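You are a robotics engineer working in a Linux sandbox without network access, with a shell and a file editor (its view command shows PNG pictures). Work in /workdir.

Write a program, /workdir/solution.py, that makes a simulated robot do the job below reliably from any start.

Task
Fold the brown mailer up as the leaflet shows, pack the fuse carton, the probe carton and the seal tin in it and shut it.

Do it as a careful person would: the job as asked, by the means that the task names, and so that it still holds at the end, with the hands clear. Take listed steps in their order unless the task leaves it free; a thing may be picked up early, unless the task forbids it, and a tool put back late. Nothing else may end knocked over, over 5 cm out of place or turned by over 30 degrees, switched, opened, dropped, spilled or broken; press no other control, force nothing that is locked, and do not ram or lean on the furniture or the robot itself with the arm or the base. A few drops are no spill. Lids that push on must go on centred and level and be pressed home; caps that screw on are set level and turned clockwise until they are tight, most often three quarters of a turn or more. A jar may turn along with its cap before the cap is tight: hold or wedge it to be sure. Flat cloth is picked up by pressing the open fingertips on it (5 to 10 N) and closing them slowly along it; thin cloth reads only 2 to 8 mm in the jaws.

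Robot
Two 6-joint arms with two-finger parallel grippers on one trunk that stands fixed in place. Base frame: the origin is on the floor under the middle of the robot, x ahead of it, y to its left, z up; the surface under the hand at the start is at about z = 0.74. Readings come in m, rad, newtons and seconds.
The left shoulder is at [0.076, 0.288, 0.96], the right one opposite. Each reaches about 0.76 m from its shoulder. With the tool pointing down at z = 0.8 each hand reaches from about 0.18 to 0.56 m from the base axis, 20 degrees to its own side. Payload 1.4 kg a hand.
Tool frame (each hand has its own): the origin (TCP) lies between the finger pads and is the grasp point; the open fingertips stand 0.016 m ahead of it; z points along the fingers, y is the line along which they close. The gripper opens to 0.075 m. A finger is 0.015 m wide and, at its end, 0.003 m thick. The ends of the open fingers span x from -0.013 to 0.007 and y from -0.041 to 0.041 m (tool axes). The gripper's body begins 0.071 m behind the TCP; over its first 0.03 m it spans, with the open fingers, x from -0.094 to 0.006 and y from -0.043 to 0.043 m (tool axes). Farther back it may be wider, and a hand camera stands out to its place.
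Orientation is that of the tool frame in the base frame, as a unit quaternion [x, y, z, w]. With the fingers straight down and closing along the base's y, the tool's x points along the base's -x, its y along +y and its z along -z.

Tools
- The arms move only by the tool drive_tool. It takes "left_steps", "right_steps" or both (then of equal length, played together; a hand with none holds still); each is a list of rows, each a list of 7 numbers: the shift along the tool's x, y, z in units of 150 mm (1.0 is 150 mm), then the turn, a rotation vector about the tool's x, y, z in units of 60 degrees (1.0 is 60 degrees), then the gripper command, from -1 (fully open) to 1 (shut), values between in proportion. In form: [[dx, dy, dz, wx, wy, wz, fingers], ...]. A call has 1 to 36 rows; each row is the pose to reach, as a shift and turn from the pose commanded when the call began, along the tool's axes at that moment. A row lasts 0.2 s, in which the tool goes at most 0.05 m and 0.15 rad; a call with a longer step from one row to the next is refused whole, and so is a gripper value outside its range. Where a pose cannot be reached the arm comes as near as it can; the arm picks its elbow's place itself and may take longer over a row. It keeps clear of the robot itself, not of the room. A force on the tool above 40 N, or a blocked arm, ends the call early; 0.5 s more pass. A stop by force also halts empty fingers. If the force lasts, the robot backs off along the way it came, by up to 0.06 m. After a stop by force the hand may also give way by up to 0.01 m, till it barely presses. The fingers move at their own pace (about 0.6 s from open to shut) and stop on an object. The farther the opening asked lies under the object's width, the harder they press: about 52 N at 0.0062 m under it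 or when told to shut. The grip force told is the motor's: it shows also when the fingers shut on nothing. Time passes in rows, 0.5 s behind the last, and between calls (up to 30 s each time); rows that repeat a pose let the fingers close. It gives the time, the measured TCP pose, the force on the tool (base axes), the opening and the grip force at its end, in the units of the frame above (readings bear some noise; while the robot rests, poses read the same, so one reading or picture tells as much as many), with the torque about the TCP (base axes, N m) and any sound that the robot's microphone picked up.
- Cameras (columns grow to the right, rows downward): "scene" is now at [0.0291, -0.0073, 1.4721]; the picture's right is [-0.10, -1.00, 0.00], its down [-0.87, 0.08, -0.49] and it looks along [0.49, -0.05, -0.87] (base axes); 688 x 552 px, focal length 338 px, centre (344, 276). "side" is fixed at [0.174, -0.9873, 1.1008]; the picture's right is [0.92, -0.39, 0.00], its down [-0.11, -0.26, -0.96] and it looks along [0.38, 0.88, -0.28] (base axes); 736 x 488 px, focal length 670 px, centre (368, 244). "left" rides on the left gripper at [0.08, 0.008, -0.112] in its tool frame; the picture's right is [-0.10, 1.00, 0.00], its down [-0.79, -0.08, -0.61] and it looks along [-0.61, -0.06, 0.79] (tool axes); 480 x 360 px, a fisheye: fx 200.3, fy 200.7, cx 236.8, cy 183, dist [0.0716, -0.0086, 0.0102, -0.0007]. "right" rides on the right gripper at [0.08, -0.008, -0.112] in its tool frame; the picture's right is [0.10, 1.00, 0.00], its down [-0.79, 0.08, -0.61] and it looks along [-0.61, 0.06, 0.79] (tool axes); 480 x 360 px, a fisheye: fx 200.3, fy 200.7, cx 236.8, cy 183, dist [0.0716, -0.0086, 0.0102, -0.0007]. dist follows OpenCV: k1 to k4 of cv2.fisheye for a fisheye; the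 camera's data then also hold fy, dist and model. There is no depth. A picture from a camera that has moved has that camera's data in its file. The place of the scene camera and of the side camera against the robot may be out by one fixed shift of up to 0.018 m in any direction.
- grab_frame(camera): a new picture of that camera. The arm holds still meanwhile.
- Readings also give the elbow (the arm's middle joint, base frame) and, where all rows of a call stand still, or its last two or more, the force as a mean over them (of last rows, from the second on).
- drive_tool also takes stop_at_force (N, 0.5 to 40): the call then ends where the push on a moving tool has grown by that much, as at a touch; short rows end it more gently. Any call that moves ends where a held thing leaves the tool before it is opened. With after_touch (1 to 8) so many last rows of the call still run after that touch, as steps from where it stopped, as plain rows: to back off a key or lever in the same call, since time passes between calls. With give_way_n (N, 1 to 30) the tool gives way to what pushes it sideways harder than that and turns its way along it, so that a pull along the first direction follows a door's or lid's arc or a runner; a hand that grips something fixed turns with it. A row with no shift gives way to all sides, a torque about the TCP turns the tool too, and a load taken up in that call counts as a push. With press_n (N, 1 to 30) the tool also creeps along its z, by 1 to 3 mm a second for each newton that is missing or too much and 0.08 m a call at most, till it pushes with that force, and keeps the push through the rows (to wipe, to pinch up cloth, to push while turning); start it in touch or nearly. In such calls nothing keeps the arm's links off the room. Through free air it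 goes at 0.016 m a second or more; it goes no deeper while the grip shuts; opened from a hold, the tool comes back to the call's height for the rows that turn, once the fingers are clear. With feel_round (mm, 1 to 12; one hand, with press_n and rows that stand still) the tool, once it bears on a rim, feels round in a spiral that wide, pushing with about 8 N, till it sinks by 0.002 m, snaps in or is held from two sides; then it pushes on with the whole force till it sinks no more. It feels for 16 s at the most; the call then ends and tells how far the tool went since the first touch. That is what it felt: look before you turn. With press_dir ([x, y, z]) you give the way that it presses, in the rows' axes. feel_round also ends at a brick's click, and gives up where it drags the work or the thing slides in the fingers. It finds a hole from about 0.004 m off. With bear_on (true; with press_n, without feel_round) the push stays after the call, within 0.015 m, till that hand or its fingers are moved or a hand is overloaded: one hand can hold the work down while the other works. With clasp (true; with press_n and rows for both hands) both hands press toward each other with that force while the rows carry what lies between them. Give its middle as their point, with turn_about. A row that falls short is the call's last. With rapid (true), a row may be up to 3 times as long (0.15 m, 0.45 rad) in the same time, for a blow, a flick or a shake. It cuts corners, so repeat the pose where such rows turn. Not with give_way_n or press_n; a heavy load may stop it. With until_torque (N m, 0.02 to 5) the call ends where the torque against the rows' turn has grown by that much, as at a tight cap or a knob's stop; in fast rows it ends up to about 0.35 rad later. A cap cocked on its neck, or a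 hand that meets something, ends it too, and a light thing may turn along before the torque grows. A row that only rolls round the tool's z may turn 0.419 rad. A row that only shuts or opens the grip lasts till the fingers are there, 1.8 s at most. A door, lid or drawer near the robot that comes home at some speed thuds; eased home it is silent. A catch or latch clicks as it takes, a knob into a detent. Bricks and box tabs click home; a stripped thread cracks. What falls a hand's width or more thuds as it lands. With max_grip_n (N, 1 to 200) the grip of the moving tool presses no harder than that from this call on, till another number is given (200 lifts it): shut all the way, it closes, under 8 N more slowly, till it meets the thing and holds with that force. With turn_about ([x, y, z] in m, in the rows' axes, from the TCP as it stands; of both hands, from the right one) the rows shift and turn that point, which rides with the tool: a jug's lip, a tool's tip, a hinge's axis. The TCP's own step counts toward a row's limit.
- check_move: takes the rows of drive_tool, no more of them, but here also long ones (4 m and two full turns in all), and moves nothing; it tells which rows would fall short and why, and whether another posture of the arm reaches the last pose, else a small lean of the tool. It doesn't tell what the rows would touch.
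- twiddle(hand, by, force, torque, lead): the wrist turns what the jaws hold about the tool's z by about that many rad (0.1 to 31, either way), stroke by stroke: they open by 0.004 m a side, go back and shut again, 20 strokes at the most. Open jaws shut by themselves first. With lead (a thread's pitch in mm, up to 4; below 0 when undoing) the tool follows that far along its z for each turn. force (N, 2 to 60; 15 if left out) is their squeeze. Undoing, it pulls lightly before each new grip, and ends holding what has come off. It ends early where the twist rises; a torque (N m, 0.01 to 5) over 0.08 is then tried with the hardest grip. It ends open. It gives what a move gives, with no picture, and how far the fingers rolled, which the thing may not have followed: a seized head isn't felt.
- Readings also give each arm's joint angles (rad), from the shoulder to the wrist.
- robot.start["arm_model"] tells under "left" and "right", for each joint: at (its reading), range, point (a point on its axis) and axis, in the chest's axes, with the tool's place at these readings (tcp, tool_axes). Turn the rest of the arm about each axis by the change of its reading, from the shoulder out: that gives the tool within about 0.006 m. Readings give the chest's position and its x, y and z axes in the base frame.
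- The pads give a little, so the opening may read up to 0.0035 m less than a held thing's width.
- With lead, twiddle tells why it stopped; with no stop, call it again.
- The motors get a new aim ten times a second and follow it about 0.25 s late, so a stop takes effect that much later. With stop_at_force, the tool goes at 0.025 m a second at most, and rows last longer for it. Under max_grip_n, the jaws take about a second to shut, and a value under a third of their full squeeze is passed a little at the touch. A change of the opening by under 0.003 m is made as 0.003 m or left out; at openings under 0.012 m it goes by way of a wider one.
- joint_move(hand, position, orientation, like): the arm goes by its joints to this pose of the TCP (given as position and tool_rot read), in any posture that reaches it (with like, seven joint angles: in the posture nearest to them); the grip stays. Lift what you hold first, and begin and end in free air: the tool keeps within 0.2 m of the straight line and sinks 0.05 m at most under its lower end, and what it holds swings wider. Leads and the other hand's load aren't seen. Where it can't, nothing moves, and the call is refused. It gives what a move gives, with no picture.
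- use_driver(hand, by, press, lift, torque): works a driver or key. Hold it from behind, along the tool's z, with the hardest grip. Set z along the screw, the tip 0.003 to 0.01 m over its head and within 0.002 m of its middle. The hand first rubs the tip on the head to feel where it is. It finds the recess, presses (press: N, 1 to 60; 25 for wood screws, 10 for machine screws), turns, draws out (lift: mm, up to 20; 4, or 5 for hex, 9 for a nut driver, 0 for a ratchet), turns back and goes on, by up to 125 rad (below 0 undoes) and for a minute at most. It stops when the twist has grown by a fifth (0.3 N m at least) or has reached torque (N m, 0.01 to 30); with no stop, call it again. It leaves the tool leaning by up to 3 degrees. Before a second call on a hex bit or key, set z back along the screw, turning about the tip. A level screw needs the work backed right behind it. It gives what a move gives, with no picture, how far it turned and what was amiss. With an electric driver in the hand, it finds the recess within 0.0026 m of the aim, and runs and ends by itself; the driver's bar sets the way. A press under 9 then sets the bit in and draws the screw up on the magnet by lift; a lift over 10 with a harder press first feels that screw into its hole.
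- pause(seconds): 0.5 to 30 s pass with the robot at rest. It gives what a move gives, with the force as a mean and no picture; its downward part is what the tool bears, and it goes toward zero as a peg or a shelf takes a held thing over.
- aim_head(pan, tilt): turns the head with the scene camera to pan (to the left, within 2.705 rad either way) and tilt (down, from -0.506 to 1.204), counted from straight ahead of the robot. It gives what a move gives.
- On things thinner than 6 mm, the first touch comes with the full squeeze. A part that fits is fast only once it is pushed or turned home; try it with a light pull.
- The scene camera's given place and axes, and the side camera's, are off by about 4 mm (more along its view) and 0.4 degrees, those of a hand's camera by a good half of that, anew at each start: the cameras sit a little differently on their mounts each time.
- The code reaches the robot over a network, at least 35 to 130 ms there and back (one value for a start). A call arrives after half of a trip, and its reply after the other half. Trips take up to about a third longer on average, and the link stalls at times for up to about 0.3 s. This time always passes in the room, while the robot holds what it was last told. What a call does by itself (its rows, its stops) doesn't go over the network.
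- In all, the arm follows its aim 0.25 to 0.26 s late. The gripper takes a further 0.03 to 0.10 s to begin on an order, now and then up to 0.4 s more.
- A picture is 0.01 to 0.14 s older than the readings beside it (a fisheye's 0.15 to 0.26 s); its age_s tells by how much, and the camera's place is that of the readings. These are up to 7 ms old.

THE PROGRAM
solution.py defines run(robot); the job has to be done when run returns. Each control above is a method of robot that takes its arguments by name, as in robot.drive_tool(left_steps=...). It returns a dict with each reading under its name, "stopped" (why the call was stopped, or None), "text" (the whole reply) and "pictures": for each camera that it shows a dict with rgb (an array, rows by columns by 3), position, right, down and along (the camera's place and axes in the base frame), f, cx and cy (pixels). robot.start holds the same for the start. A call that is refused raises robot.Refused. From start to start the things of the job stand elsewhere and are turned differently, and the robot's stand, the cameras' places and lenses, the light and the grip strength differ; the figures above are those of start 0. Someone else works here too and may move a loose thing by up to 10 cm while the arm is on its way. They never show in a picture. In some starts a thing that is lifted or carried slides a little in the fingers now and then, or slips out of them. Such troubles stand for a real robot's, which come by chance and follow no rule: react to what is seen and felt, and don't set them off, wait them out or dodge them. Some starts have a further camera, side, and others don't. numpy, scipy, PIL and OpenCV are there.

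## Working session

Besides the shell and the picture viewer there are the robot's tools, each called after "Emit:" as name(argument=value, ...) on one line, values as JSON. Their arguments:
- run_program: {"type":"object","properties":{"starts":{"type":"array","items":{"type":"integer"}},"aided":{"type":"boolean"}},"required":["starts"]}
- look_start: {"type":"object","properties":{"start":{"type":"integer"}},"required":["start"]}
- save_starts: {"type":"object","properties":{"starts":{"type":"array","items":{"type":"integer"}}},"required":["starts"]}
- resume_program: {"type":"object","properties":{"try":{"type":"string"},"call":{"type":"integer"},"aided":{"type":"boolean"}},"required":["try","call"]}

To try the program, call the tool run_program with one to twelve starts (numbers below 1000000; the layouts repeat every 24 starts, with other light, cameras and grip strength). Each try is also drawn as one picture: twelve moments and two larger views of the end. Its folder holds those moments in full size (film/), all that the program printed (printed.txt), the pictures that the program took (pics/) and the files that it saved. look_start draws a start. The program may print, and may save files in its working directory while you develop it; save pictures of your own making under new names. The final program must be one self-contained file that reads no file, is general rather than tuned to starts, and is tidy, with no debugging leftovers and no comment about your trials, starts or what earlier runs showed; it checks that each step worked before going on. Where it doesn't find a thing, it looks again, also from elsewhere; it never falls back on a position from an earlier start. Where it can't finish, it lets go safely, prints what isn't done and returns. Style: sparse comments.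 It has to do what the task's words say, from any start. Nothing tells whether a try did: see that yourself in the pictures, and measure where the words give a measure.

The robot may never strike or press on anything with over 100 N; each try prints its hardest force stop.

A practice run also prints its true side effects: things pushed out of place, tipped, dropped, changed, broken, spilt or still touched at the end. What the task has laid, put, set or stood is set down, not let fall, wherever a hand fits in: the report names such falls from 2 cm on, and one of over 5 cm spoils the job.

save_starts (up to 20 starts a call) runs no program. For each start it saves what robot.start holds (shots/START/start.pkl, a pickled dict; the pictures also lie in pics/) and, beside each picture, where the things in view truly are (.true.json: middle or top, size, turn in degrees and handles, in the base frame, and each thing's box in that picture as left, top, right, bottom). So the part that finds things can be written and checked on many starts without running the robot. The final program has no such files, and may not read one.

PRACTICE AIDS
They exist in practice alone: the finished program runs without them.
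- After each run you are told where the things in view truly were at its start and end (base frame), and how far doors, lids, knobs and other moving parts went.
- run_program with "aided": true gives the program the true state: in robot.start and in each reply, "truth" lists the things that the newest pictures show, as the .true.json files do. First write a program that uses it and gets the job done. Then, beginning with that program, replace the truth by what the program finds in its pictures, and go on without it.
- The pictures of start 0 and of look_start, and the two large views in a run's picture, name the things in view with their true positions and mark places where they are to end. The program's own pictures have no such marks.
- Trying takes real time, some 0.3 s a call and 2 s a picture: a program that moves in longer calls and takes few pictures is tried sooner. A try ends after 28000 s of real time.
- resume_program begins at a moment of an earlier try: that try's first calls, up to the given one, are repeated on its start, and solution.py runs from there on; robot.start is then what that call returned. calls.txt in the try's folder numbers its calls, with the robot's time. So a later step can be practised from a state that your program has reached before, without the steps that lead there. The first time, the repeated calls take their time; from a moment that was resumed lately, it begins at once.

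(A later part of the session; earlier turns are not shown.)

View /workdir/runs/067_start129/film.png

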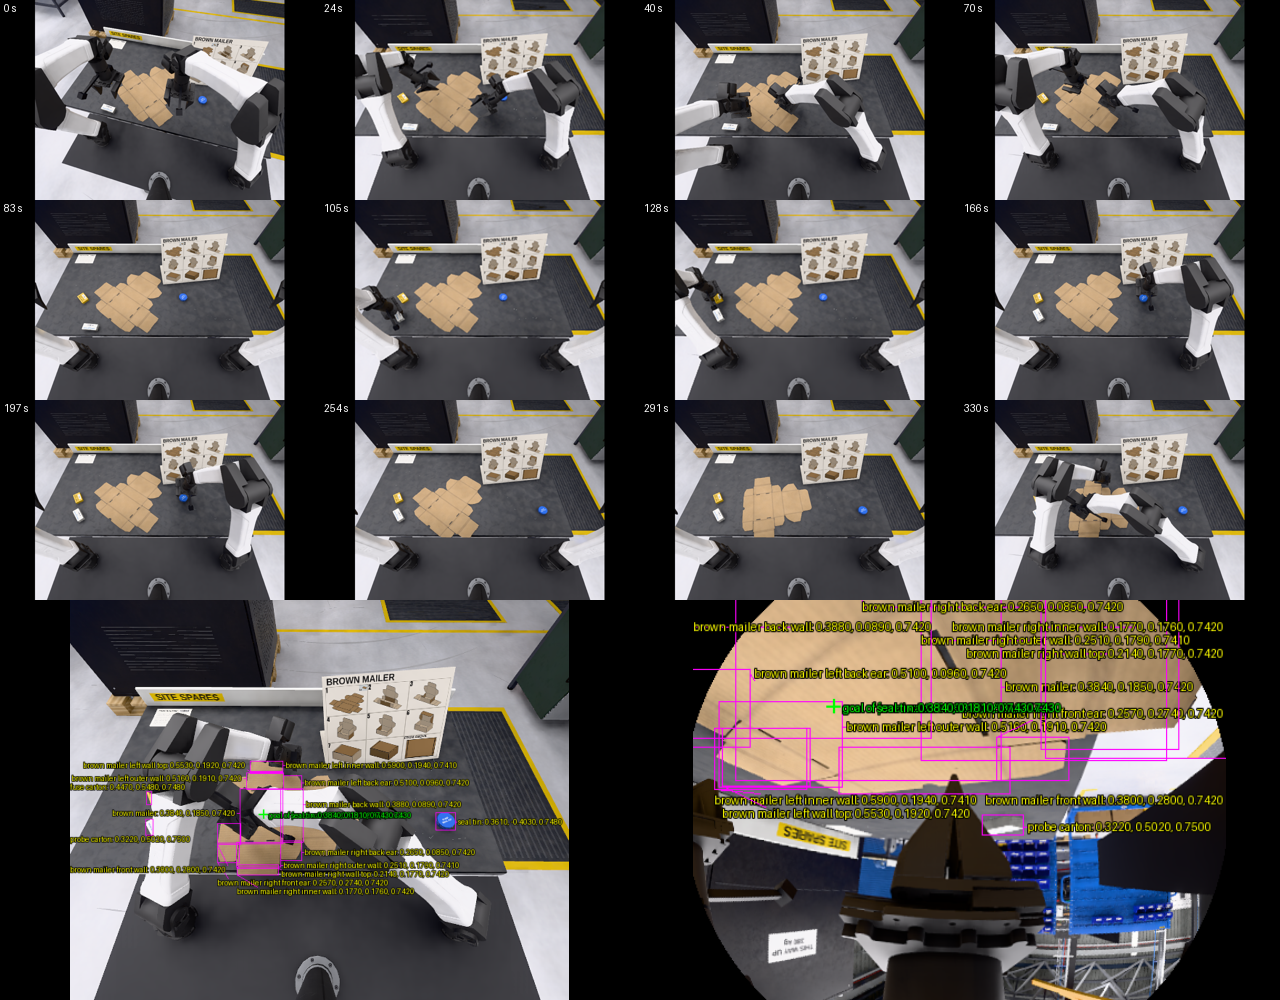

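```bash
cd /workdir/dev; wc -l src/*.py; cat src/g_bench.py
```

```text
   180 src/a_geom.py
   110 src/b_card.py
   130 src/c_body.py
   207 src/d_vision.py
   183 src/e_find.py
   315 src/e_motion.py
    61 src/f_eyes.py
   302 src/g_bench.py
   275 src/h_fold.py
   106 src/j_close.py
   226 src/k_pack.py
   400 src/z_job.py
  2495 total


def pointing(heading, tilt, camera):
    """Tool axes: fingers leaning from straight down toward heading by tilt, camera toward the given side."""
    return axes(unit(heading) * sind(tilt) - EZ * cosd(tilt), camera)


def fingertip(place, R, toward, width=0.0, force=(0, 0, 0)):
    """The aim that touches a place with the corner of the fingertips that leads toward a direction."""
    local = R.T @ toward
    point = vec(-2.5 + 8.5 * np.tanh(6 * local[0]), (width / 2 + 3) * np.tanh(6 * local[1]), 16)
    return aim_at(place, R, width, point, force)


def between(keys, count):
    spots = np.linspace(0, len(keys) - 1, count)
    legs = np.minimum(spots.astype(int), max(len(keys) - 2, 0))
    keys = [pose(R=R) for R in list(keys) + [keys[-1]]]
    return [blend(keys[i], keys[i + 1], t - i)[:3, :3] for i, t in zip(legs, spots)]


def swing(start, goal, pivot=(0, 0, 0)):
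    """Poses on the bench from start to goal along which the pivot goes straight."""
    turn = wrap(yaw_of(goal) - yaw_of(start))
    a, b = apply(start, pivot), apply(goal, pivot)
    turns = [rot(EZ, yaw_of(start) + t * turn) for t in np.linspace(0, 1, 13)]
    return [pose(place - R @ vec(*pivot), R) for place, R in zip(np.linspace(a, b, 13), turns)]


def drag(step, panel, spot):
    """The bench's friction per unit of it, as force and torque, on a panel that is pressed at a spot and makes a step."""
    outline = np.array(PANELS[panel][3])
    low, high = outline.min(0), outline.max(0)
    u, v = (spot[:2] - low) / (high - low)
    corners = block(*zip(low, high), [0])
    forces = np.outer((1 - u, u), (1 - v, v)).reshape(4, 1) * [unit(way) for way in apply(step, corners) - corners]
    return np.r_[forces.sum(0)[:2], np.cross(corners, forces)[:, 2].sum()]


def pulls(spots, wrench):
    """The least forces at spots that add up to a force and torque."""
    levers = np.hstack([[(1, 0), (0, 1), (-y, x)] for x, y, _ in spots])
    return np.linalg.lstsq(levers, wrench, None)[0].reshape(-1, 2)


class Bench:
    """The robot at its bench, with what it knows of the things there."""

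    def __init__(self, robot):
        self.robot = robot
        self.rig = Rig(robot)
        self.eyes = Eyes(self.rig)
        self.box, self.perhaps, self.items = None, [], make_items()
        self.stand, self.limits = None, None
        self.standing = balls(block(range(560, 700, 40), range(-700, 0, 40), range(760, 1000, 40)), 30.0)
        self.rng = np.random.default_rng(0)

    @property
    def fixtures(self):
        return np.vstack([self.standing] + [item.balls() for item in self.items if item.T is not None and not item.packed])

    def obstacles(self):
        """What a travelling arm avoids, with the shapes that the mailer may have sprung to since it was last seen."""
        return [self.fixtures] + [card_balls(box) for box in [self.box] + self.perhaps if box is not None]

    def around(self, arm, *boxes, touched=()):
        """All that stands up from the bench and is in an arm's way."""
        partner = self.rig.other(arm).shape().balls() + (0, 0, 0, 14)
        return np.vstack([self.fixtures, partner] + [card_balls(box, touched, False) for box in boxes or [self.box]])

    def move(self, arm, *way, speed=60.0, **options):
        return self.rig.move({arm: way}, speed, **options)

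    def arrive(self, arm, *way, within=12.0, **options):
        """Moves a hand and makes sure that it has ended at its aim."""
        self.move(arm, *way, **options)
        if np.linalg.norm(arm.spot(way[-1].point) - way[-1].spot()) > within:
            raise Failed(f"the {arm.name} hand is off its place")

    def travel(self, arm, goal, margin=15.0):
        self.rig.travel(arm, goal, self.obstacles(), margin)

    def approach(self, arm, aim, back):
        """Brings a hand to just before its aim, making sure on the way that the mailer has stayed put."""
        need = min(6, self.room(arm, aim, self.standing) - 2)
        back = back * next((t for t in (1, 0.7, 0.4) if self.room(arm, aim.shifted(t * back), self.standing) > need), 0.2)
        self.free(arm)
        self.travel(arm, aim.but(force=(0, 0, 0)).shifted(back))
        if not self.rig.other(arm).engaged:
            self.confirm(arm)
        arm.engaged = True
        self.arrive(arm, aim.but(force=(0, 0, 0)).shifted(3 * unit(back)), speed=50, within=16)

    def confirm(self, arm, allowed=4.0):
        shift, turn = gap(self.box.T, self.look("scene", arm.name).T)
        if max(shift, 1.6 * turn) > allowed:
            raise Moved("the mailer has moved")

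    def withdraw(self, arm, by=None):
        aim = arm.aim.but(force=(0, 0, 0))
        by = -35 * aim.T[:3, 2] if by is None else by
        way = [end for end in (aim.shifted(t * by) for t in (0.3, 0.65, 1)) if arm.reaches(end)]
        self.move(arm, aim, *way, speed=80, max_grip_n=200)
        arm.engaged = False

    def free(self, arm):
        """Takes a hand off whatever it presses on or holds."""
        if not arm.engaged:
            return
        here = Aim(arm.T, arm.aim.width, point=arm.aim.point)
        if arm.width > here.width + 1.5 or 6 < arm.width < 22:
            self.move(arm, here, here.shifted(3 * EZ).but(width=min(arm.width + 26, OPEN)), still=3)
        else:
            self.move(arm, here, speed=80, still=0)
        self.withdraw(arm, (85 if arm.aim.width > here.width else 45) * unit(EZ - here.T[:3, 2]))

    def park(self, *arms):
        arms = arms or sorted(self.rig.arms.values(), key=lambda arm: -arm.T[2, 3])
        for arm in arms:
            self.free(arm)
        for arm in arms:
            aside = Aim(pose((230, arm.side * 520, 1000), axes(-EZ, vec(-1, -arm.side * 0.7, 0))), arm.aim.width)
            if gap(arm.T, aside.T)[0] > 20:
                self.travel(arm, aside)

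    def room(self, arm, aim, things):
        """How far an aim keeps from joint limits (a degree counts as 3 mm), furniture and things."""
        q = arm.chain.ik(aim.T)
        if q is None or arm.chain.slack(q) < 0 or apply(aim.T, TIP)[2] < BENCH - 2:
            return -100.0
        shape = Shape(arm.chain, q, aim.width)
        return min(3 * arm.chain.slack(q), shape.from_furniture(tips=False), shape.from_balls(things))

    def stroke(self, arm, stations, keys, want=13.0, freedom=(1, 1, 1)):
        """Aims through the stations, each a way to place the hand and the things around it then.

        The hand turns through the key axes, which are bent as far as it takes to get room."""
        def aims(bends):
            turned = [R @ expm(np.radians(b)) for R, b in zip(keys, bends)]
            return [place(R) for (place, _), R in zip(stations, between(turned, len(stations)))]

        def score(bends, bar):
            cost, least = 0.12 * np.linalg.norm(bends), want
            for aim, (_, things) in zip(aims(bends), stations):
                least = min(least, self.room(arm, aim, things))
                if least - cost <= bar:
                    break
            return least - cost, least

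        rng, bends = np.random.default_rng(1), np.zeros((len(keys), 3))
        best, least = score(bends, -np.inf)
        for i, size in enumerate(np.geomspace(20, 3, 240)):
            chosen = rng.random((len(keys), 1)) < 0.7
            if least >= want or i % 4 == 3:
                trial = bends * np.where(chosen, 1, 0.5)
            else:
                trial = bends + chosen * size * vec(*freedom) * rng.standard_normal(bends.shape)
            result = score(trial, best) if np.any(trial != bends) else (best, least)
            if result[0] > best:
                (best, least), bends = result, trial
        self.last_room = least, np.linalg.norm(bends)
        if least < -10:
            raise Failed(f"the {arm.name} hand has no room")
        return aims(bends)

    def teaching_view(self, arm):
        """The hand's pose above the blank whose picture tells most about the arm."""
        k = 12 * HANDS.index(arm.name)
        cov = self.eyes.cov[k:k + 12, k:k + 12]
        things = np.vstack([*self.obstacles(), self.rig.other(arm).shape().balls() + (0, 0, 0, 30)])
        rim = np.vstack([apply(F, RIMS[name][1]) for name, F in self.box.frames().items()])
        best = (0, None)
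        for _ in range(400):
            place = self.box.at(0, 50, 0) + self.rng.uniform((-150, -200, 70), (120, 200, 170))
            R = pointing(rot(EZ, self.rng.uniform(0, 360)) @ EX, self.rng.uniform(0, 60), self.rng.standard_normal(3))
            aim = Aim(pose(place, R), OPEN)
            x, y, z = apply(inv(aim.T @ arm.mount), rim).T
            shown = np.mean((np.abs(x) < 1.4 * z) & (np.abs(y + 0.3 * z) < 0.8 * z))
            if shown < 0.55 or arm.side * place[1] < -60 or self.room(arm, aim, things) < 40:
                continue
            q = arm.chain.ik(aim.T)
            camera = aim.T[:3, :3] @ arm.mount[:3, :3]
            A = np.hstack([arm.chain.jacobian(q, arm.mount[:3, 3])[1], block_diag(camera, camera)])
            A /= vec(1.5, 1.5, 1.5, 0.005, 0.005, 0.005)[:, None]
            gain = np.linalg.slogdet(np.eye(6) + A @ cov @ A.T)[1] * (0.5 + shown)
            best = max(best, (gain, aim), key=lambda pair: pair[0])
        return best[1]

    def calibrate(self, rounds=6):
        for _ in range(rounds):
            names = ["scene"]
            for arm in self.rig.arms.values():
                view = self.teaching_view(arm)
                if view is not None:
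                    self.travel(arm, view, 30)
                    names.append(arm.name)
            fitted = self.eyes.learn([self.eyes.picture(name) for name in names], self.box)
            self.box = fitted or self.look()

    def look(self, *names, shift=8.0, loose=None, scan=None, guesses=()):
        """Updates the mailer from new pictures; scan gives ranges for creases, guesses whole sets of angles."""
        self.pics = pics = [self.eyes.picture(name) for name in names or ["scene"]]
        scan = scan or {}
        springy = ("lid", "tuck") if self.box.angles["top-"] > 85 else ("lid", "tuck", "front", "back")
        loose = {k: 1.5 for k in springy if self.box.angles[k] > 5} | dict.fromkeys(scan, 4) | (loose or {})

        def fitted(box, slid, reach):
            for pic in pics:
                self.eyes.place(pic)
            return fit_mailer(pics, box, slid, loose, reach=reach)

        def unlikely(box):
            return mismatch(pics, box) + 0.8 * sum(abs(box.angles[k] - self.box.angles[k]) for k in CREASES)

        def scanned(box):
            box = min([box] + [box.but(angles) for angles in guesses], key=unlikely)
            for crease, (low, high) in scan.items():
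                box = min((box.but({crease: a}) for a in np.arange(low, high + 1, 3.0)), key=unlikely)
            return box

        def tried(box, slid, reach):
            box = fitted(scanned(fitted(box, slid, reach)), shift, (7, 5, 3, 3, 2))
            box.mismatch, box.sight = unlikely(box), pics[0].match
            return box

        found = [tried(scanned(self.box), shift, (10, 7, 5))]
        if found[0].match < 0.9:
            found += [tried(box, 25, (28, 20, 14, 10, 7, 5)) for box in (self.box, found[0])]
        if max(box.match for box in found) < 0.8:
            found.append(tried(relocate(pics[0], self.box), 25, (14, 10, 7, 5)))
        if max(box.sight for box in found) < 0.7 and self.box.angles["back"] < 20:
            found += [tried(self.box.but(T=blank.T), 25, (14, 10, 7, 5)) for blank in [find_blank(pics[:1])] if blank]
        best = min(found, key=lambda box: box.mismatch)
        if best.sight < 0.3:
            raise Failed("the mailer does not look as it should")
        self.box, self.perhaps = best, []
        return best

    def dragging(self, arm, places, lean, camera):
        """Aims for a fingertip that goes through places, pointing away from its arm's foot."""
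        outward = [unit((place - arm.chain.points[0]) * (1, 1, 0)) for place in places]
        return [fingertip(place, pointing(out, lean, rot(EZ, camera) @ -out), -EZ) for place, out in zip(places, outward)]

    def holds_for(self, boxes, arms):
        """For each arm a panel, a spot on it and a stance, such that the fingertips need little friction."""
        samples = [boxes[i] for i in np.linspace(0, len(boxes) - 1, 4).round().astype(int)]
        standing = [np.vstack([self.fixtures, card_balls(box, lying=False)]) for box in samples]
        spots = [(name, p) for name, p in PRESS_SPOTS if all(abs(self.box.angles[k]) < 3 for k in lineage(name))
                 and min(box.at(*p)[0] for box in samples) > self.limits[0][0] + 25]
        drags = np.array([[drag(inv(a.T) @ b.T, *spot) for a, b in (boxes[:2], boxes[-2:])] for spot in spots])

        @cache
        def stance(arm, i):
            for lean, camera in self.rng.permutation([(a, b) for a in (20, 35, 50) for b in (-80, 0, 80)]):
                aims = self.dragging(arm, [box.at(*spots[i][1]) for box in samples], lean, camera)
                if all(self.room(arm, aim, things) > 20 and arm.reaches(aim.shifted(40 * EZ))
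                       for aim, things in zip(aims, standing)):
                    return lean, camera, [Shape(arm.chain, arm.chain.ik(aim.T), 0) for aim in aims]
            return None

        def cost(choice):
            places = [spots[i][1] for i in choice]
            need = max(np.linalg.norm(pulls(places, wrench), axis=1).max() for wrench in drags[list(choice)].sum(0))
            span = min(np.linalg.norm(places[0] - places[-1]), 300)
            return need + np.linalg.norm(np.mean(places, axis=0)) / 3000 - span / 2000

        for worst, choice in sorted((cost(choice), choice) for choice in permutations(range(len(spots)), len(arms)))[:2500]:
            if worst > 1.3 or not all(stance(arm, i) for arm, i in zip(arms, choice)):
                continue
            found = [stance(arm, i) for arm, i in zip(arms, choice)]
            if len(arms) == 1 or all(a.from_balls(b.balls(1)) > 35 for a, b in zip(found[0][2], found[1][2])):
                self.note(f"slide cost {worst:.2f} {[(spots[i][0], *map(int, spots[i][1][:2]), *map(int, own[:2])) for i, own in zip(choice, found)]}")
                return [(*spots[i], *own[:2]) for i, own in zip(choice, found)]
        return None

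    def slide(self, poses, arms):
        """Takes the mailer through poses under pressed fingertips, if there are places on it that suit them."""
        boxes = [self.box.but(T=T) for T in poses]
        holds = self.holds_for(boxes, arms)
        if holds is None:
            return False
        steps = [inv(a) @ b for a, b in zip(poses, poses[1:])]
        forces = [pulls([hold[1] for hold in holds], sum(drag(step, *hold[:2]) for hold in holds))
                  for step in steps[:1] + steps]
        ways = {}
        self.park(*[arm for arm in self.rig.arms.values() if arm not in arms[:1]])
        for k, (arm, (_, spot, lean, camera)) in enumerate(zip(arms, holds)):
            aims = self.dragging(arm, [box.at(*spot) for box in boxes], lean, camera)
            ways[arm] = [aim.but(force=8 * box.dir(*0.45 * pull[k], -1)) for aim, box, pull in zip(aims, boxes, forces)]
            self.approach(arm, aims[0], 30 * EZ)
        self.rig.move({arm: [way[0].but(force=-8 * EZ)] for arm, way in ways.items()}, speed=30)
        self.rig.move(ways, speed=70, stop_at_force=20)
        for arm in arms:
            self.note("slid", arm)
        lags = {arm: (arm.aim.spot() - arm.spot() + arm.aim.force) * (1, 1, 0) for arm in arms}
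        self.rig.move({arm: [arm.aim.shifted(lag)] for arm, lag in lags.items()}, speed=40)
        self.box = boxes[-1]
        ends = {arm: arm.aim.shifted((arm.spot() - arm.aim.spot()) * (1, 1, 0)).but(force=(0, 0, 0)) for arm in arms}
        self.rig.move({arm: [end, end.shifted(40 * EZ)] for arm, end in ends.items()}, speed=80)
        for arm in arms:
            arm.engaged = False
        return True
```

```bash
cd /workdir/dev; cat src/e_motion.py
```

```text
STIFFNESS = 1000 * vec(75, 75, 75, 12, 11.5, 10.5)
FRICTION = np.radians([0.15, 0.42, 0.38, 0.33, 0.28, 0.25])
FLEX = np.radians([0.06, 0.06, 0.06, 0.3, 0.3, 0.3]) / 1000
MASSES, USUAL_WEIGHT = vec(1.2, 0.9, 0.45, 0.4, 0.9), vec(0, 9300, 5100, 400, 0, 0)
TIP = vec(-3, 0, 16)
OPEN = 75.0
ROW = 0.2


class Failed(Exception):
    pass


class Moved(Failed):
    """The thing that a hand was making for is no longer where it was."""


class Aim:
    """Where a tool should truly be, its opening, and the force it should exert at a point of it."""

    def __init__(self, T, width, force=(0, 0, 0), point=TIP, torque=(0, 0, 0)):
        self.T, self.width = T, width
        self.force, self.point, self.torque = vec(*force), vec(*point), vec(*torque)

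    def but(self, **changes):
        return Aim(**(vars(self) | changes))

    def shifted(self, by):
        return self.but(T=pose(by) @ self.T)

    def spot(self):
        return apply(self.T, self.point)

    def toward(self, other, t):
        R = blend(self.T, other.T, t)[:3, :3]
        a, b = apply(self.T, other.point), other.spot()
        mixed = {k: (1 - t) * vars(self)[k] + t * vars(other)[k] for k in ("width", "force", "point", "torque")}
        return Aim(pose(a + t * (b - a) - R @ other.point, R), **mixed)


def aim_at(place, R, width, point=TIP, force=(0, 0, 0)):
    return Aim(pose(place - R @ vec(*point), R), width, force, point)


class Arm:
    """One arm, with what separates its readings and commands from where it truly is."""

    def __init__(self, name, start):
        self.name = name
        self.chain = Chain(start["arm_model"][name], start["chest position"])
        self.side = self.chain.side
        self.offset, self.lead = np.zeros(6), np.zeros(6)
        self.read(start)
        self.commanded = self.chain.fk(self.read_q)
        self.aim, self.unsure = Aim(self.T, self.width), False
        self.engaged, self.cargo = False, None
        self.mount = inv(self.commanded) @ Picture(name, start["pictures"][name]).T

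    def read(self, reply):
        def value(key):
            return np.array(reply.get(f"{self.name}_mean {key}", reply[f"{self.name}_{key}"]))

        self.read_q = self.chain.ik(pose(1000 * value("position"), Rotation.from_quat(value("tool_rot")).as_matrix()))
        if self.read_q is None:
            self.read_q = value("joint angles")[Chain.USED]
        self.width, self.squeeze = 1000 * float(value("width")), float(value("gripper_force"))
        self.felt = np.r_[value("force"), 1000 * value("torque")]

    def error(self, q, load):
        T, points, dirs = self.chain.links(q)
        centres = np.vstack([(points[1:3] + points[2:4]) / 2, points[4:], apply(T, (-35, 0, -90))])
        moments = MASSES * (centres - points[:, None]).transpose(2, 0, 1) * np.triu(np.ones((6, 5)), -1)
        weight = 9.81 * (dirs[:, 1] * moments[0].sum(1) - dirs[:, 0] * moments[1].sum(1))
        return self.offset + FLEX * (weight - USUAL_WEIGHT - load)

    def load(self):
        """The joint torques with which the arm pushes on things."""
        q = self.chain.ik(self.commanded)
        return np.zeros(6) if q is None else STIFFNESS * (q - self.lead - self.read_q)

    @property
    def q(self):
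        return self.read_q + self.error(self.read_q, self.load())

    @property
    def T(self):
        return self.chain.fk(self.q)

    def spot(self, point=None):
        return apply(self.T, self.aim.point if point is None else point)

    def push(self):
        """The force that the fingertips exert."""
        J = self.chain.jacobian(self.q, self.aim.point)[1][:3]
        return np.linalg.lstsq(J.T / FRICTION[:, None] / STIFFNESS[:, None], self.load() / FRICTION / STIFFNESS, None)[0]

    def reaches(self, aim):
        q = self.chain.ik(aim.T)
        return q is not None and self.chain.slack(q) > 1

    def shape(self):
        return Shape(self.chain, self.q, self.width)

    def resync(self):
        load = -self.chain.jacobian(self.read_q)[1].T @ self.felt
        self.commanded, self.lead = self.chain.fk(self.read_q + load / STIFFNESS), np.zeros(6)
        self.aim, self.unsure = Aim(self.T, self.aim.width, point=self.aim.point), True

    def commands(self, aims):
        """For each aim, the lead that overcomes the joints' friction and the pose to command."""
        out, lead, before = [], self.lead, self.chain.ik(self.aim.T)
        for aim in aims:
            q = self.chain.ik(aim.T)
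            if q is None:
                raise Failed(f"a place is out of the {self.name} arm's reach")
            if before is not None:
                lead = np.clip(lead + 1.5 * (q - before), -FRICTION, FRICTION)
            load = self.chain.jacobian(q, aim.point)[1].T @ np.r_[aim.force, aim.torque]
            before, q = q, q - self.error(q, load) + load / STIFFNESS + lead
            out.append((aim, lead, self.chain.fk(np.clip(q, self.chain.low + 0.01, self.chain.high - 0.01))))
        return out

    def timed(self, way, speed, spin):
        """The aims from the present one on, the share of the time at which each is due, and the rows needed."""
        aims = [self.aim] + list(way)
        cost = [0.0]
        for a, b in zip(aims, aims[1:]):
            d, turn = gap(a.T, b.T)
            push = np.linalg.norm(a.force - b.force)
            cost.append(cost[-1] + max(d / speed, turn / spin, push / 12, abs(a.width - b.width) / 120, 0.01) / ROW)
        return aims, np.array(cost) / cost[-1], cost[-1]


def along(aims, marks, t):
    i = int(np.clip(np.searchsorted(marks, t) - 1, 0, len(aims) - 2))
    return aims[i].toward(aims[i + 1], (t - marks[i]) / (marks[i + 1] - marks[i]))


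def find_path(start, goal, free, low, high):
    """Joint postures from start to goal with free straight ways between them (RRT-Connect)."""
    weight = vec(450, 450, 300, 260, 200, 130)
    rng = np.random.default_rng(0)

    def advance(a, b):
        n = 1 + int(np.linalg.norm((b - a) * weight) / 14)
        for i in range(1, n + 1):
            if not free(a + (b - a) * i / n):
                return a + (b - a) * max(i - 2, 0) / n, False
        return b, True

    if advance(start, goal)[1]:
        return [start, goal]
    trees = [([start], [None]), ([goal], [None])]

    def grow(tree, q):
        i = int(np.argmin(np.linalg.norm((np.array(tree[0]) - q) * weight, axis=1)))
        end, arrived = advance(tree[0][i], q)
        tree[0].append(end)
        tree[1].append(i)
        return end, arrived

    def branch(tree, i):
        return [] if i is None else branch(tree, tree[1][i]) + [tree[0][i]]

    for k in range(400):
        spread = vec(0.5, 0.35, 0.35, 0.5, 0.5, 0.6) * (0.5 + k / 200)
        q = start + (goal - start) * rng.random() + spread * (rng.standard_normal(6) - vec(0, 0.7, 0.3, 0, 0, 0))
        end, _ = grow(trees[k % 2], np.clip(q, low, high))
        if grow(trees[1 - k % 2], end)[1]:
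            break
    else:
        return None
    path = branch(trees[0], len(trees[0][0]) - 1) + branch(trees[1], len(trees[1][0]) - 1)[-2::-1]
    for _ in range(25):
        if len(path) < 3:
            break
        i, j = np.sort(rng.choice(len(path) - 1, 2, replace=False))
        a, b = (path[k] + (path[k + 1] - path[k]) * rng.random() for k in (i, j))
        if advance(a, b)[1]:
            path = path[:i + 1] + [a, b] + path[j + 1:]
    return path


class Rig:
    """Moves the two arms."""

    def __init__(self, robot):
        self.robot = robot
        self.arms = {name: Arm(name, robot.start) for name in HANDS}
        self.left, self.right = self.arms.values()
        self.clicks, self.recovering = 0, False

    def other(self, arm):
        return self.right if arm is self.left else self.left

    def take(self, reply):
        self.clicks += sum(line.count("click") for line in reply["text"].splitlines() if line.startswith("heard"))
        for arm in self.arms.values():
            arm.read(reply)
        return reply

    def move(self, ways, speed=150.0, spin=36.0, still=1, resume=2, **options):
        """Leads each arm through its aims; tells whether the move ran to its end."""
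        timed = {arm: arm.timed(way, speed, spin) for arm, way in ways.items()}
        pace = np.ones(int(np.ceil(max(rows for _, _, rows in timed.values()))))
        times = np.cumsum(np.r_[0.4, pace, 0.4, 0.15] if speed > 60 else pace)
        plan = {}
        for arm, (aims, marks, _) in timed.items():
            shares = times / times[-1]
            if len(aims) > 2 and len(ways) > 1:
                shares = np.interp(shares, np.linspace(0, 1, len(marks)), marks)
            plan[arm] = arm.commands([along(aims, marks, t) for t in shares])
            plan[arm] += plan[arm][-1:] * still
        return self.play(plan, resume, options)

    def play(self, plan, resume, options):
        """Sends planned commands, and takes them up again where card that left the jaws has ended a call."""
        last, steps = {arm: arm.commanded for arm in plan}, {arm: [] for arm in plan}
        for row in zip(*plan.values()):
            jumps = [gap(last[arm], T) for arm, (_, _, T) in zip(plan, row)]
            n = max(int(max(d / 48, turn / 8.3)) + 1 for d, turn in jumps)
            for arm, (aim, lead, T) in zip(plan, row):
                steps[arm] += [(aim, lead, blend(last[arm], T, (k + 1) / n)) for k in range(n)]
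                last[arm] = T
        total = max(map(len, steps.values()))
        for part in np.array_split(np.arange(total), int(np.ceil(total / 36))):
            text = self.drive({arm: [steps[arm][i] for i in part] for arm in plan}, options)
            if text is None:
                continue
            self.recover(plan)
            slipped = re.search(r"stopped in row (\d+).*held thing", text)
            if not (slipped and resume):
                return False
            first = part[0] + min(max(int(slipped[1]) - 2, 0), len(part) - 1)
            return self.play({arm: own[first:] for arm, own in steps.items()}, resume - 1, options)
        return True

    def drive(self, steps, options):
        """One call of the arms; gives the reply's text if it fell short."""
        rows = {}
        for arm, own in steps.items():
            relative = [(inv(arm.commanded) @ T, aim.width) for aim, _, T in own]
            rows[arm.name + "_steps"] = [
                [*map(float, T[:3, 3] / 150), *map(float, logm(T[:3, :3]) * 3 / np.pi),
                 float(np.clip(1 - 2 * width / OPEN, -1, 1))] for T, width in relative]
            arm.aim, arm.lead, arm.commanded = own[-1]
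        reply = self.take(self.robot.drive_tool(**rows, **options))
        return reply["text"] if reply["stopped"] or "out of reach" in reply["text"] else None

    def recover(self, moving):
        """A call that falls short resets both arms' commands, so a hand that was pressing has to press anew."""
        self.take(self.robot.pause(seconds=0.8))
        for arm in self.arms.values():
            aim = arm.aim
            arm.resync()
            if arm not in moving and np.linalg.norm(aim.force) > 1 and not self.recovering:
                self.recovering = True
                self.move({arm: [aim.shifted((arm.spot() - aim.spot()) * (1, 1, 0))]}, speed=40)
                self.recovering = False

    def settle(self, arm):
        """Makes the robot's commanded pose exactly the one that is kept here, in free air."""
        turn = Rotation.from_matrix(arm.commanded[:3, :3]).as_quat()
        try:
            self.take(self.robot.joint_move(hand=arm.name, position=(arm.commanded[:3, 3] / 1000).tolist(),
                                            orientation=turn.tolist(), like=np.insert(arm.read_q, 2, 0).tolist()))
            arm.unsure = False
        except self.robot.Refused:
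            pass

    def route(self, arm, goal, things, margin=15.0):
        """Aims that lead to the goal clear of the furniture, the other arm and the given sets of balls."""
        chain, width = arm.chain, max(arm.width, goal.width)
        groups = things + [self.other(arm).shape().balls() + (0, 0, 0, 15)]

        def room(q):
            shape = Shape(chain, q, width)
            least = vec(shape.from_furniture(), *map(shape.from_balls, groups))
            if arm.cargo is None:
                return least
            cargo = balls(apply(shape.T, arm.cargo[:, :3]), arm.cargo[0, 3])
            return np.minimum(least, [(cargo[:, 2] - cargo[:, 3]).min() - BENCH] + [apart(cargo, group) for group in groups])

        start, end = chain.ik(arm.aim.T), chain.ik(goal.T)
        if start is None or end is None or chain.slack(end) < 0:
            return None
        ends = [(chain.fk(q), np.minimum(room(q), margin) - 1.5) for q in (start, end)]

        def free(q):
            T = chain.fk(q)
            need = np.minimum(*[least + 0.15 * gap(T, near)[0] for near, least in ends])
            return np.all(room(q) > np.minimum(need, margin))

        low, high = chain.low + 0.06, chain.high - 0.06
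        low[[2, 4]], high[4] = (0.55, 0.3), np.pi - 0.3
        path = find_path(start, end, free, low, high)
        if path is None:
            return None
        postures = [a + (b - a) * t for a, b in zip(path, path[1:])
                    for t in np.linspace(0, 1, 2 + int(np.abs(b - a).max() / 0.03))[1:]]
        widths = np.linspace(arm.aim.width, goal.width, len(postures) + 1)[1:]
        return [Aim(chain.fk(q), w) for q, w in zip(postures[:-1], widths)] + [goal]

    def travel(self, arm, goal, things, margin=15.0):
        for _ in range(3):
            way = self.route(arm, goal, things, margin) or self.route(arm, goal, things, margin / 3)
            if way is None:
                break
            if self.move({arm: way}, speed=220, spin=40):
                if arm.unsure:
                    self.settle(arm)
                return
        raise Failed(f"the {arm.name} arm finds no free way")
```

```bash
cd /workdir/dev; cat src/h_fold.py
```

```text
LIMIT = 140.0
WALLS = ("front", "back")
PALM_EDGE = (3, 0, -58)


def finger(place, R, inward, width, toward, force=(0, 0, 0)):
    """The aim that puts the inner edge of the open gripper's outer fingertip at a place."""
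    corner = -2.5 + 8.5 * np.tanh(6 * R[:, 0] @ toward)
    return aim_at(place, R, width, (corner, -np.sign(R[:, 1] @ inward) * width / 2, 16), force)


def above_bench(aim, clear):
    lowest = apply(aim.T, np.vstack(hand_pieces(aim.width)))[:, 2].min()
    return aim.shifted(max(BENCH + clear - lowest, 0) * EZ)


def rolled(m):
    return {name + SIDE[m]: 90.0 for name in ("outer", "top", "inner", "front_ear", "back_ear")}


class Folder(Bench):
    """The ways of holding, lifting and folding the card.

    A stance gives the hand's heading, its lean from the vertical and the side of its camera, in the mailer's
    frame; mirror is -1 where the mailer's left and right are to be swapped."""

    def axes(self, mirror, *stances):
        def way(angle):
            return self.box.dir(mirror * cosd(angle), sind(angle))

        return [pointing(way(heading), lean, way(camera)) for heading, lean, camera in stances]

    def hold(self, arm, x, y, keys, force, *shapes):
        """Presses the card onto the bench at a place, clear of the shapes that the mailer is to take."""
        place = self.box.at(x, y, 2 * HALF)
        if arm.engaged and np.linalg.norm(arm.spot() - place) < 12:
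            return
        self.park(self.rig.other(arm))
        self.free(arm)
        aim, = self.stroke(arm, [(lambda R: fingertip(place, R, -EZ), self.around(arm, *shapes))], keys, want=0)
        self.approach(arm, aim, 30 * unit(EZ - aim.T[:3, 2]))
        self.bear(arm, aim, aim.but(force=-force * EZ))

    def bear(self, arm, *way, speed=40, **options):
        """Goes through aims and presses as they say, or as hard as the arm will."""
        for share in (1, 0.85, 0.7):
            if self.move(arm, *[aim.but(force=share * aim.force) for aim in way], speed=speed, **options):
                return
            way = way[-1:]
        raise Failed(f"the {arm.name} hand cannot hold the card down")

    def brace(self, arm, push):
        """Lets the other hand, if it holds the card down, lean against a push that this one is to make."""
        holder = self.rig.other(arm)
        if holder.aim.force[2] < -5:
            self.bear(holder, holder.aim.but(force=holder.aim.force * EZ - 0.4 * push * (1, 1, 0)))

    def pry(self, arm, panel, edge, angles, push, keys):
        """Lifts a lying panel by friction: a fingertip bears on its edge and takes it up until its creases give."""
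        flat = self.box
        inward = -flat.dir(*PANELS[panel][2])
        stations = []
        for t in np.linspace(0, 1, 7) ** 1.3:
            box = flat.but({k: flat.angles[k] + t * (a - flat.angles[k]) for k, a in angles.items()})
            F = box.frames()[panel]
            force = push * min(1, 1.75 - 1.25 * t) * (F[:3, :3] @ -vec(*PANELS[panel][2], -0.25 * min(1, 2.5 * t)))
            stations.append((partial(finger, apply(F, (*edge, 0.5)), inward=inward, width=45, toward=-EZ, force=force),
                             self.around(arm, box, touched=[name for k in angles for name in offspring(k)])))
        way = self.stroke(arm, stations, keys, freedom=(0, 0.5, 0))
        first = way[0].but(force=-3 * EZ)
        self.approach(arm, first.shifted(-7 * inward), 25 * EZ)
        self.move(arm, first.shifted(-7 * inward), speed=20)
        self.brace(arm, push * inward)
        self.move(arm, first.shifted(4 * inward), first.shifted(4 * inward).but(force=4.5 * inward - 3 * EZ), speed=20)
        self.note("pry in", arm)
        miss = arm.spot() - first.spot()
        if miss @ inward < 9:
            way = [aim.shifted(miss) for aim in way]
            self.move(arm, way[0].but(force=way[0].force - 2 * EZ), *way[1:], speed=40)
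            self.note("pry up", arm)
        off = arm.aim.but(force=(0, 0, 0))
        self.move(arm, off, off.shifted(-12 * unit(arm.aim.force) + 4 * EZ), speed=50)
        self.brace(arm, np.zeros(3))
        self.withdraw(arm, 10 * EZ - 40 * inward)
        self.box = flat.but({k: max(flat.angles[k], 0.5 * (a - 18)) for k, a in angles.items()})

    def resistance(self, box, crease, panel, spot):
        """The push on a panel that keeps its crease folded as in box."""
        point, axis = crease_line(crease)
        frames = box.frames()
        normal, F = frames[panel][:3, 2], frames[crease]
        lever = cross(apply(frames[panel], (*spot, 0)) - apply(F, point), normal) @ (F[:3, :3] @ axis)
        strain = np.clip((box.angles[crease] - self.box.angles[crease]) / 28, 0, 1)
        return strain * (0.45 + 0.011 * box.angles[crease]) * crease_length(crease) / max(lever, 40) * normal

    def sweep_way(self, arm, crease, panel, spot, angles, keys, bent=None):
        """Aims for the shut fingertips that push a panel round its crease through the given angles."""
        stations = []
        for a in angles:
            box = self.box.but({crease: a} | (bent or {}))
            F, force = box.frames()[panel], self.resistance(box, crease, panel, spot)
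            stations.append((partial(fingertip, apply(F, (*spot, 0)), toward=F[:3, 2], force=force),
                             self.around(arm, box, touched=offspring(crease))))
        return self.stroke(arm, stations, keys)

    def crease(self, arm, crease, panel, spot, keys, dwell, end=LIMIT, bent=None, drag=0.0):
        """Folds a panel as far as it goes and keeps it there, so that it springs back to about upright."""
        angles = np.linspace(self.box.angles[crease] - 6, end, 12)
        way = self.sweep_way(arm, crease, panel, spot, angles, keys, bent)
        way = [aim.but(force=aim.force - drag * np.linalg.norm(aim.force) * EZ) for aim in way]
        out = unit(way[0].spot() - way[1].spot()) - way[0].T[:3, 2]
        self.approach(arm, way[0], 22 * unit(out * (1, 1, 0) + max(out[2], 0) * EZ))
        self.fold_along(arm, way, angles, crease, dwell)

    def fold_along(self, arm, way, angles, crease, dwell):
        if np.linalg.norm(way[-1].force) > 4:
            self.brace(arm, way[-4].force)
        self.move(arm, *way, way[-1].but(force=1.2 * way[-1].force), speed=60)
        self.note("creased", arm)
        for seconds in np.diff(np.r_[np.arange(0, dwell, 30), dwell]):
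            self.rig.take(self.robot.pause(seconds=float(seconds)))
        rest = 0.6 * angles[-1] - 8 + 0.9 * np.sqrt(dwell)
        back = [aim.but(force=aim.force * max(a - rest, 0) / (angles[-1] - rest))
                for aim, a in zip(way, angles) if a > rest - 22]
        self.move(arm, *back[::-1], speed=80)
        self.box = self.box.but({crease: rest})
        self.withdraw(arm)

    def get_under(self, arm, crease, panel, spot, angles, keys, bent=None, widths=36):
        """Slips the open gripper's outer finger under a raised edge; gives the aims that take it round a crease.

        Other creases bend on the way, to one angle or to one for each aim."""
        inward, stations, bent = -self.box.dir(*PANELS[panel][2]), [], bent or {}
        shares = np.minimum(1, (angles - angles[0]) / 25)
        shapes = {crease: angles} | {k: self.box.angles[k] * (1 - shares) + b * shares for k, b in bent.items()}
        for width, *shape in np.broadcast(widths, *shapes.values()):
            box = self.box.but(dict(zip(shapes, shape)))
            F = box.frames()[panel]
            force = max((self.resistance(box, k, panel, spot) for k in shapes), key=np.linalg.norm)
            place = apply(F, (*spot, 0 if stations else -10))
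            place[2] = max(place[2], BENCH + 4)
            stations.append((partial(finger, place, inward=inward, width=width, toward=F[:3, 2] - EZ, force=force),
                             self.around(arm, box, touched=offspring(crease))))
        way = [above_bench(aim, 2.5) for aim in self.stroke(arm, stations, keys, freedom=(0.5, 0.5, 0.5))]
        outside = way[0].shifted(-26 * inward + 2 * EZ)
        self.approach(arm, outside, 25 * EZ - 10 * inward)
        self.move(arm, outside, way[0], speed=30)
        self.note("under", arm)
        return way

    def leaning(self, m, inward, rearward):
        """Axes for a hand at a side wall, its fingers tilted toward the middle and toward the lid."""
        return axes(self.box.dir(-m * np.tan(np.radians(inward)), np.tan(np.radians(rearward)), -1), self.box.dir(0, -1))

    def side_shape(self, arm, m, rise, first, second):
        """The inner wall's frame with a side folded so, and the things around the hand then."""
        outer, top, inner, *ears = rolled(m)
        box = self.box.but({outer: rise, top: first, inner: second} | {k: max(rise, self.box.angles[k]) for k in ears})
        return box.frames()[inner], self.around(arm, box, touched=rolled(m))

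    def roll_way(self, arm, m):
        """Aims with which the inner finger rolls a side's inner wall over the ears while the outer one backs the wall."""
        up, first, second = (self.box.angles[k] for k in list(rolled(m))[:3])
        course = [(up - 9, first - 3, second - 3)]
        course += [(up + t * (88 - up), first + 20 * t, second + 12 * t) for t in np.linspace(0, 1, 4)]
        risen = min(first + second + 32, 155)
        for fold in np.linspace(risen, 180, 7)[1:]:
            top = np.interp(fold, (risen, 160, 180), (first + 20, 80, 64))
            course.append((90, top, fold - top))

        def straddle(place, backing, force, R):
            across = R[:, 1] * np.sign(R[:, 1] @ self.box.dir(m, 0))
            width = np.clip(((backing - place) @ across).max(), 0, OPEN)
            return finger(place, R, self.box.dir(m, 0), width, -EZ, force)

        stations, keys = [], []
        for rise, top, inner in course:
            (F, things), turn = self.side_shape(arm, m, rise, top, inner), rise + top + inner
            place = apply(F, (m * (INNER_X + np.interp(turn, (195, 270), (50, 42))), -8, 0))
            wall, clear = self.box.but({"outer" + SIDE[m]: rise}), np.interp(turn, (150, 180, 240), (90, 16, 0))
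            heights = min(place[2] - BENCH, WALL), WALL + 1
            backing = [wall.on("outer" + SIDE[m], m * (FLOOR_X + h), -8, -clear) for h in heights]
            force = np.interp(rise - up, (0, 30), (0, 1)) * np.interp(turn, (115, 200), (1.5, 3)) * F[:3, 2]
            stations.append((partial(straddle, place, np.array(backing), force if turn < 180 else force * EZ), things))
            keys.append(self.leaning(m, np.interp(turn, (55, 143, 210, 270), (53, 27, 3, -5)), 34))
        return self.stroke(arm, stations, keys[::5], freedom=(0.3, 0.5, 0.2))

    def roll_in(self, arm, m):
        """Rolls a side's inner wall over the ears; tells whether the jaws have ended astride the wall."""
        way = self.roll_way(arm, m)
        self.approach(arm, way[0], 25 * unit(way[0].spot() - way[1].spot() + 5 * EZ))
        return all(self.move(arm, *part, speed=40, still=2) for part in (way[:5], way[5:9], way[9:]))

    def astride(self, arm, wall, width, force=0.0, lift=0.0):
        """The aim for jaws astride the front wall (0) or a rolled side (1 or -1), with the palm on its top."""
        if wall:
            place, heading = (wall * (100.5 - np.clip(width, 10, 18) / 2), -22), (0, 1)
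        else:
            place, heading = (-arm.side * 55, -FLOOR_Y - WALL * cosd(self.box.angles["front"])), (arm.side, 0)
        way, push = self.box.dir(*heading), -force * self.box.dir(0.1 * wall, 0, 1)
        return aim_at(self.box.at(*place, WALL + 4 + lift), pointing(way, 38, -way), width, PALM_EDGE, push)

    def hold_wall(self, arm, wall, goal=None):
        """Takes a wall in the jaws, slides the mailer to a pose if one is given, and presses it on the bench."""
        above = self.astride(arm, wall, 36.0)
        self.approach(arm, above, 55 * EZ - 30 * above.T[:3, 2])
        self.arrive(arm, self.astride(arm, wall, 0.0, 0, 3), still=5, max_grip_n=25, within=16)
        if goal is not None:
            way = []
            for T in swing(self.box.T, goal):
                self.box = self.box.but(T=T)
                way.append(self.astride(arm, wall, 0.0, 0, 3))
            self.move(arm, *way, speed=70)
        self.move(arm, self.astride(arm, wall, 0.0, 13), speed=30, still=2)

    def seat(self, arm, m):
        """With the jaws astride a rolled side, sets its tabs over their slots and presses them in with the palm.

        The slots leave little play, and the tabs drop in only once the jaws are eased. Tells whether both clicked."""
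        jaws, locked = partial(self.astride, arm, m), self.rig.clicks + 2
        self.move(arm, arm.aim.but(width=max(arm.aim.width, 27.0)), speed=30, still=2)
        self.arrive(arm, jaws(27.0, 0, 10), jaws(27.0), speed=30, within=16)
        self.note("astride", arm)
        for width in (0.0, 9.3, 9.8, 8.8, 9.3, 10.4, 8.2, 9.5):
            self.arrive(arm, jaws(17.0, 6), jaws(width, 6), speed=30, still=5, max_grip_n=200, within=16)
            self.note("shut", arm)
            if not 5 < arm.width < 14:
                raise Failed("the wall is not in the jaws")
            self.box = self.box.but(rolled(m))
            self.bear(arm, jaws(width, 30), speed=30, still=2)
            self.note("pressed", arm)
            self.bear(arm, jaws(17.0, 30), speed=30, still=4)
            self.note("eased", arm)
            if self.rig.clicks >= locked:
                return True
        return False

    def right_wall(self, arm, m, wall):
        """Draws the front or back wall upright with the shut fingers, which bear across its ear at one side."""
        ear, side, stations = wall + "_ear" + SIDE[m], 1 if wall == "back" else -1, []
        for push, angle in zip((5, 10, 10, 10), np.linspace(min(self.box.angles[wall], 82), 90, 4)):
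            box = self.box.but({wall: angle})
            place, force = box.on(ear, m * (EAR_X + 24), side * 126.5, HALF), push * box.dir(0, -0.1 * side, -1)
            stations.append((partial(aim_at, place, width=0.0, point=(6, 0, -4), force=force),
                             self.around(arm, box, touched=[ear, wall])))
        way = self.stroke(arm, stations, self.axes(-m, (12 + 12 * side, 68, 192 + 12 * side)), want=8)
        self.approach(arm, way[0], 25 * EZ)
        self.bear(arm, *way, speed=20, still=2)
        self.move(arm, way[-1].but(force=-6 * EZ))
        self.note(wall + " drawn", arm)
        self.box = self.box.but({wall: 82})

    def grip(self, arm, force):
        self.rig.move({arm: [arm.aim.but(width=0.0)]}, speed=50, still=6, max_grip_n=force)

    def let_go(self, arm, width):
        self.rig.move({arm: [arm.aim.but(width=width)]}, speed=50, still=2, max_grip_n=200)

    def lead_by_tuck(self, arm, goal):
        """Takes the upright tuck flap in the jaws and slides the mailer to a pose by it."""
        m = arm.side
        hand = pose((-m * 62, 292, HALF), axes(vec(m * sind(57), -cosd(57), 0), vec(-m * cosd(57), -sind(57), 0)))
        boxes = [self.box.but(T=T) for T in swing(self.box.T, goal)]
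        way = [Aim(box.frames()["tuck"] @ hand, 0.0) for box in boxes]
        self.approach(arm, way[0].but(width=50.0), -55 * way[0].T[:3, 2])
        self.grip(arm, 20)
        self.move(arm, *way[1:], speed=90)
        self.box = boxes[-1]
        self.let_go(arm, 50.0)
        self.withdraw(arm, -55 * arm.aim.T[:3, 2])

    def note(self, *words):
        pass
```

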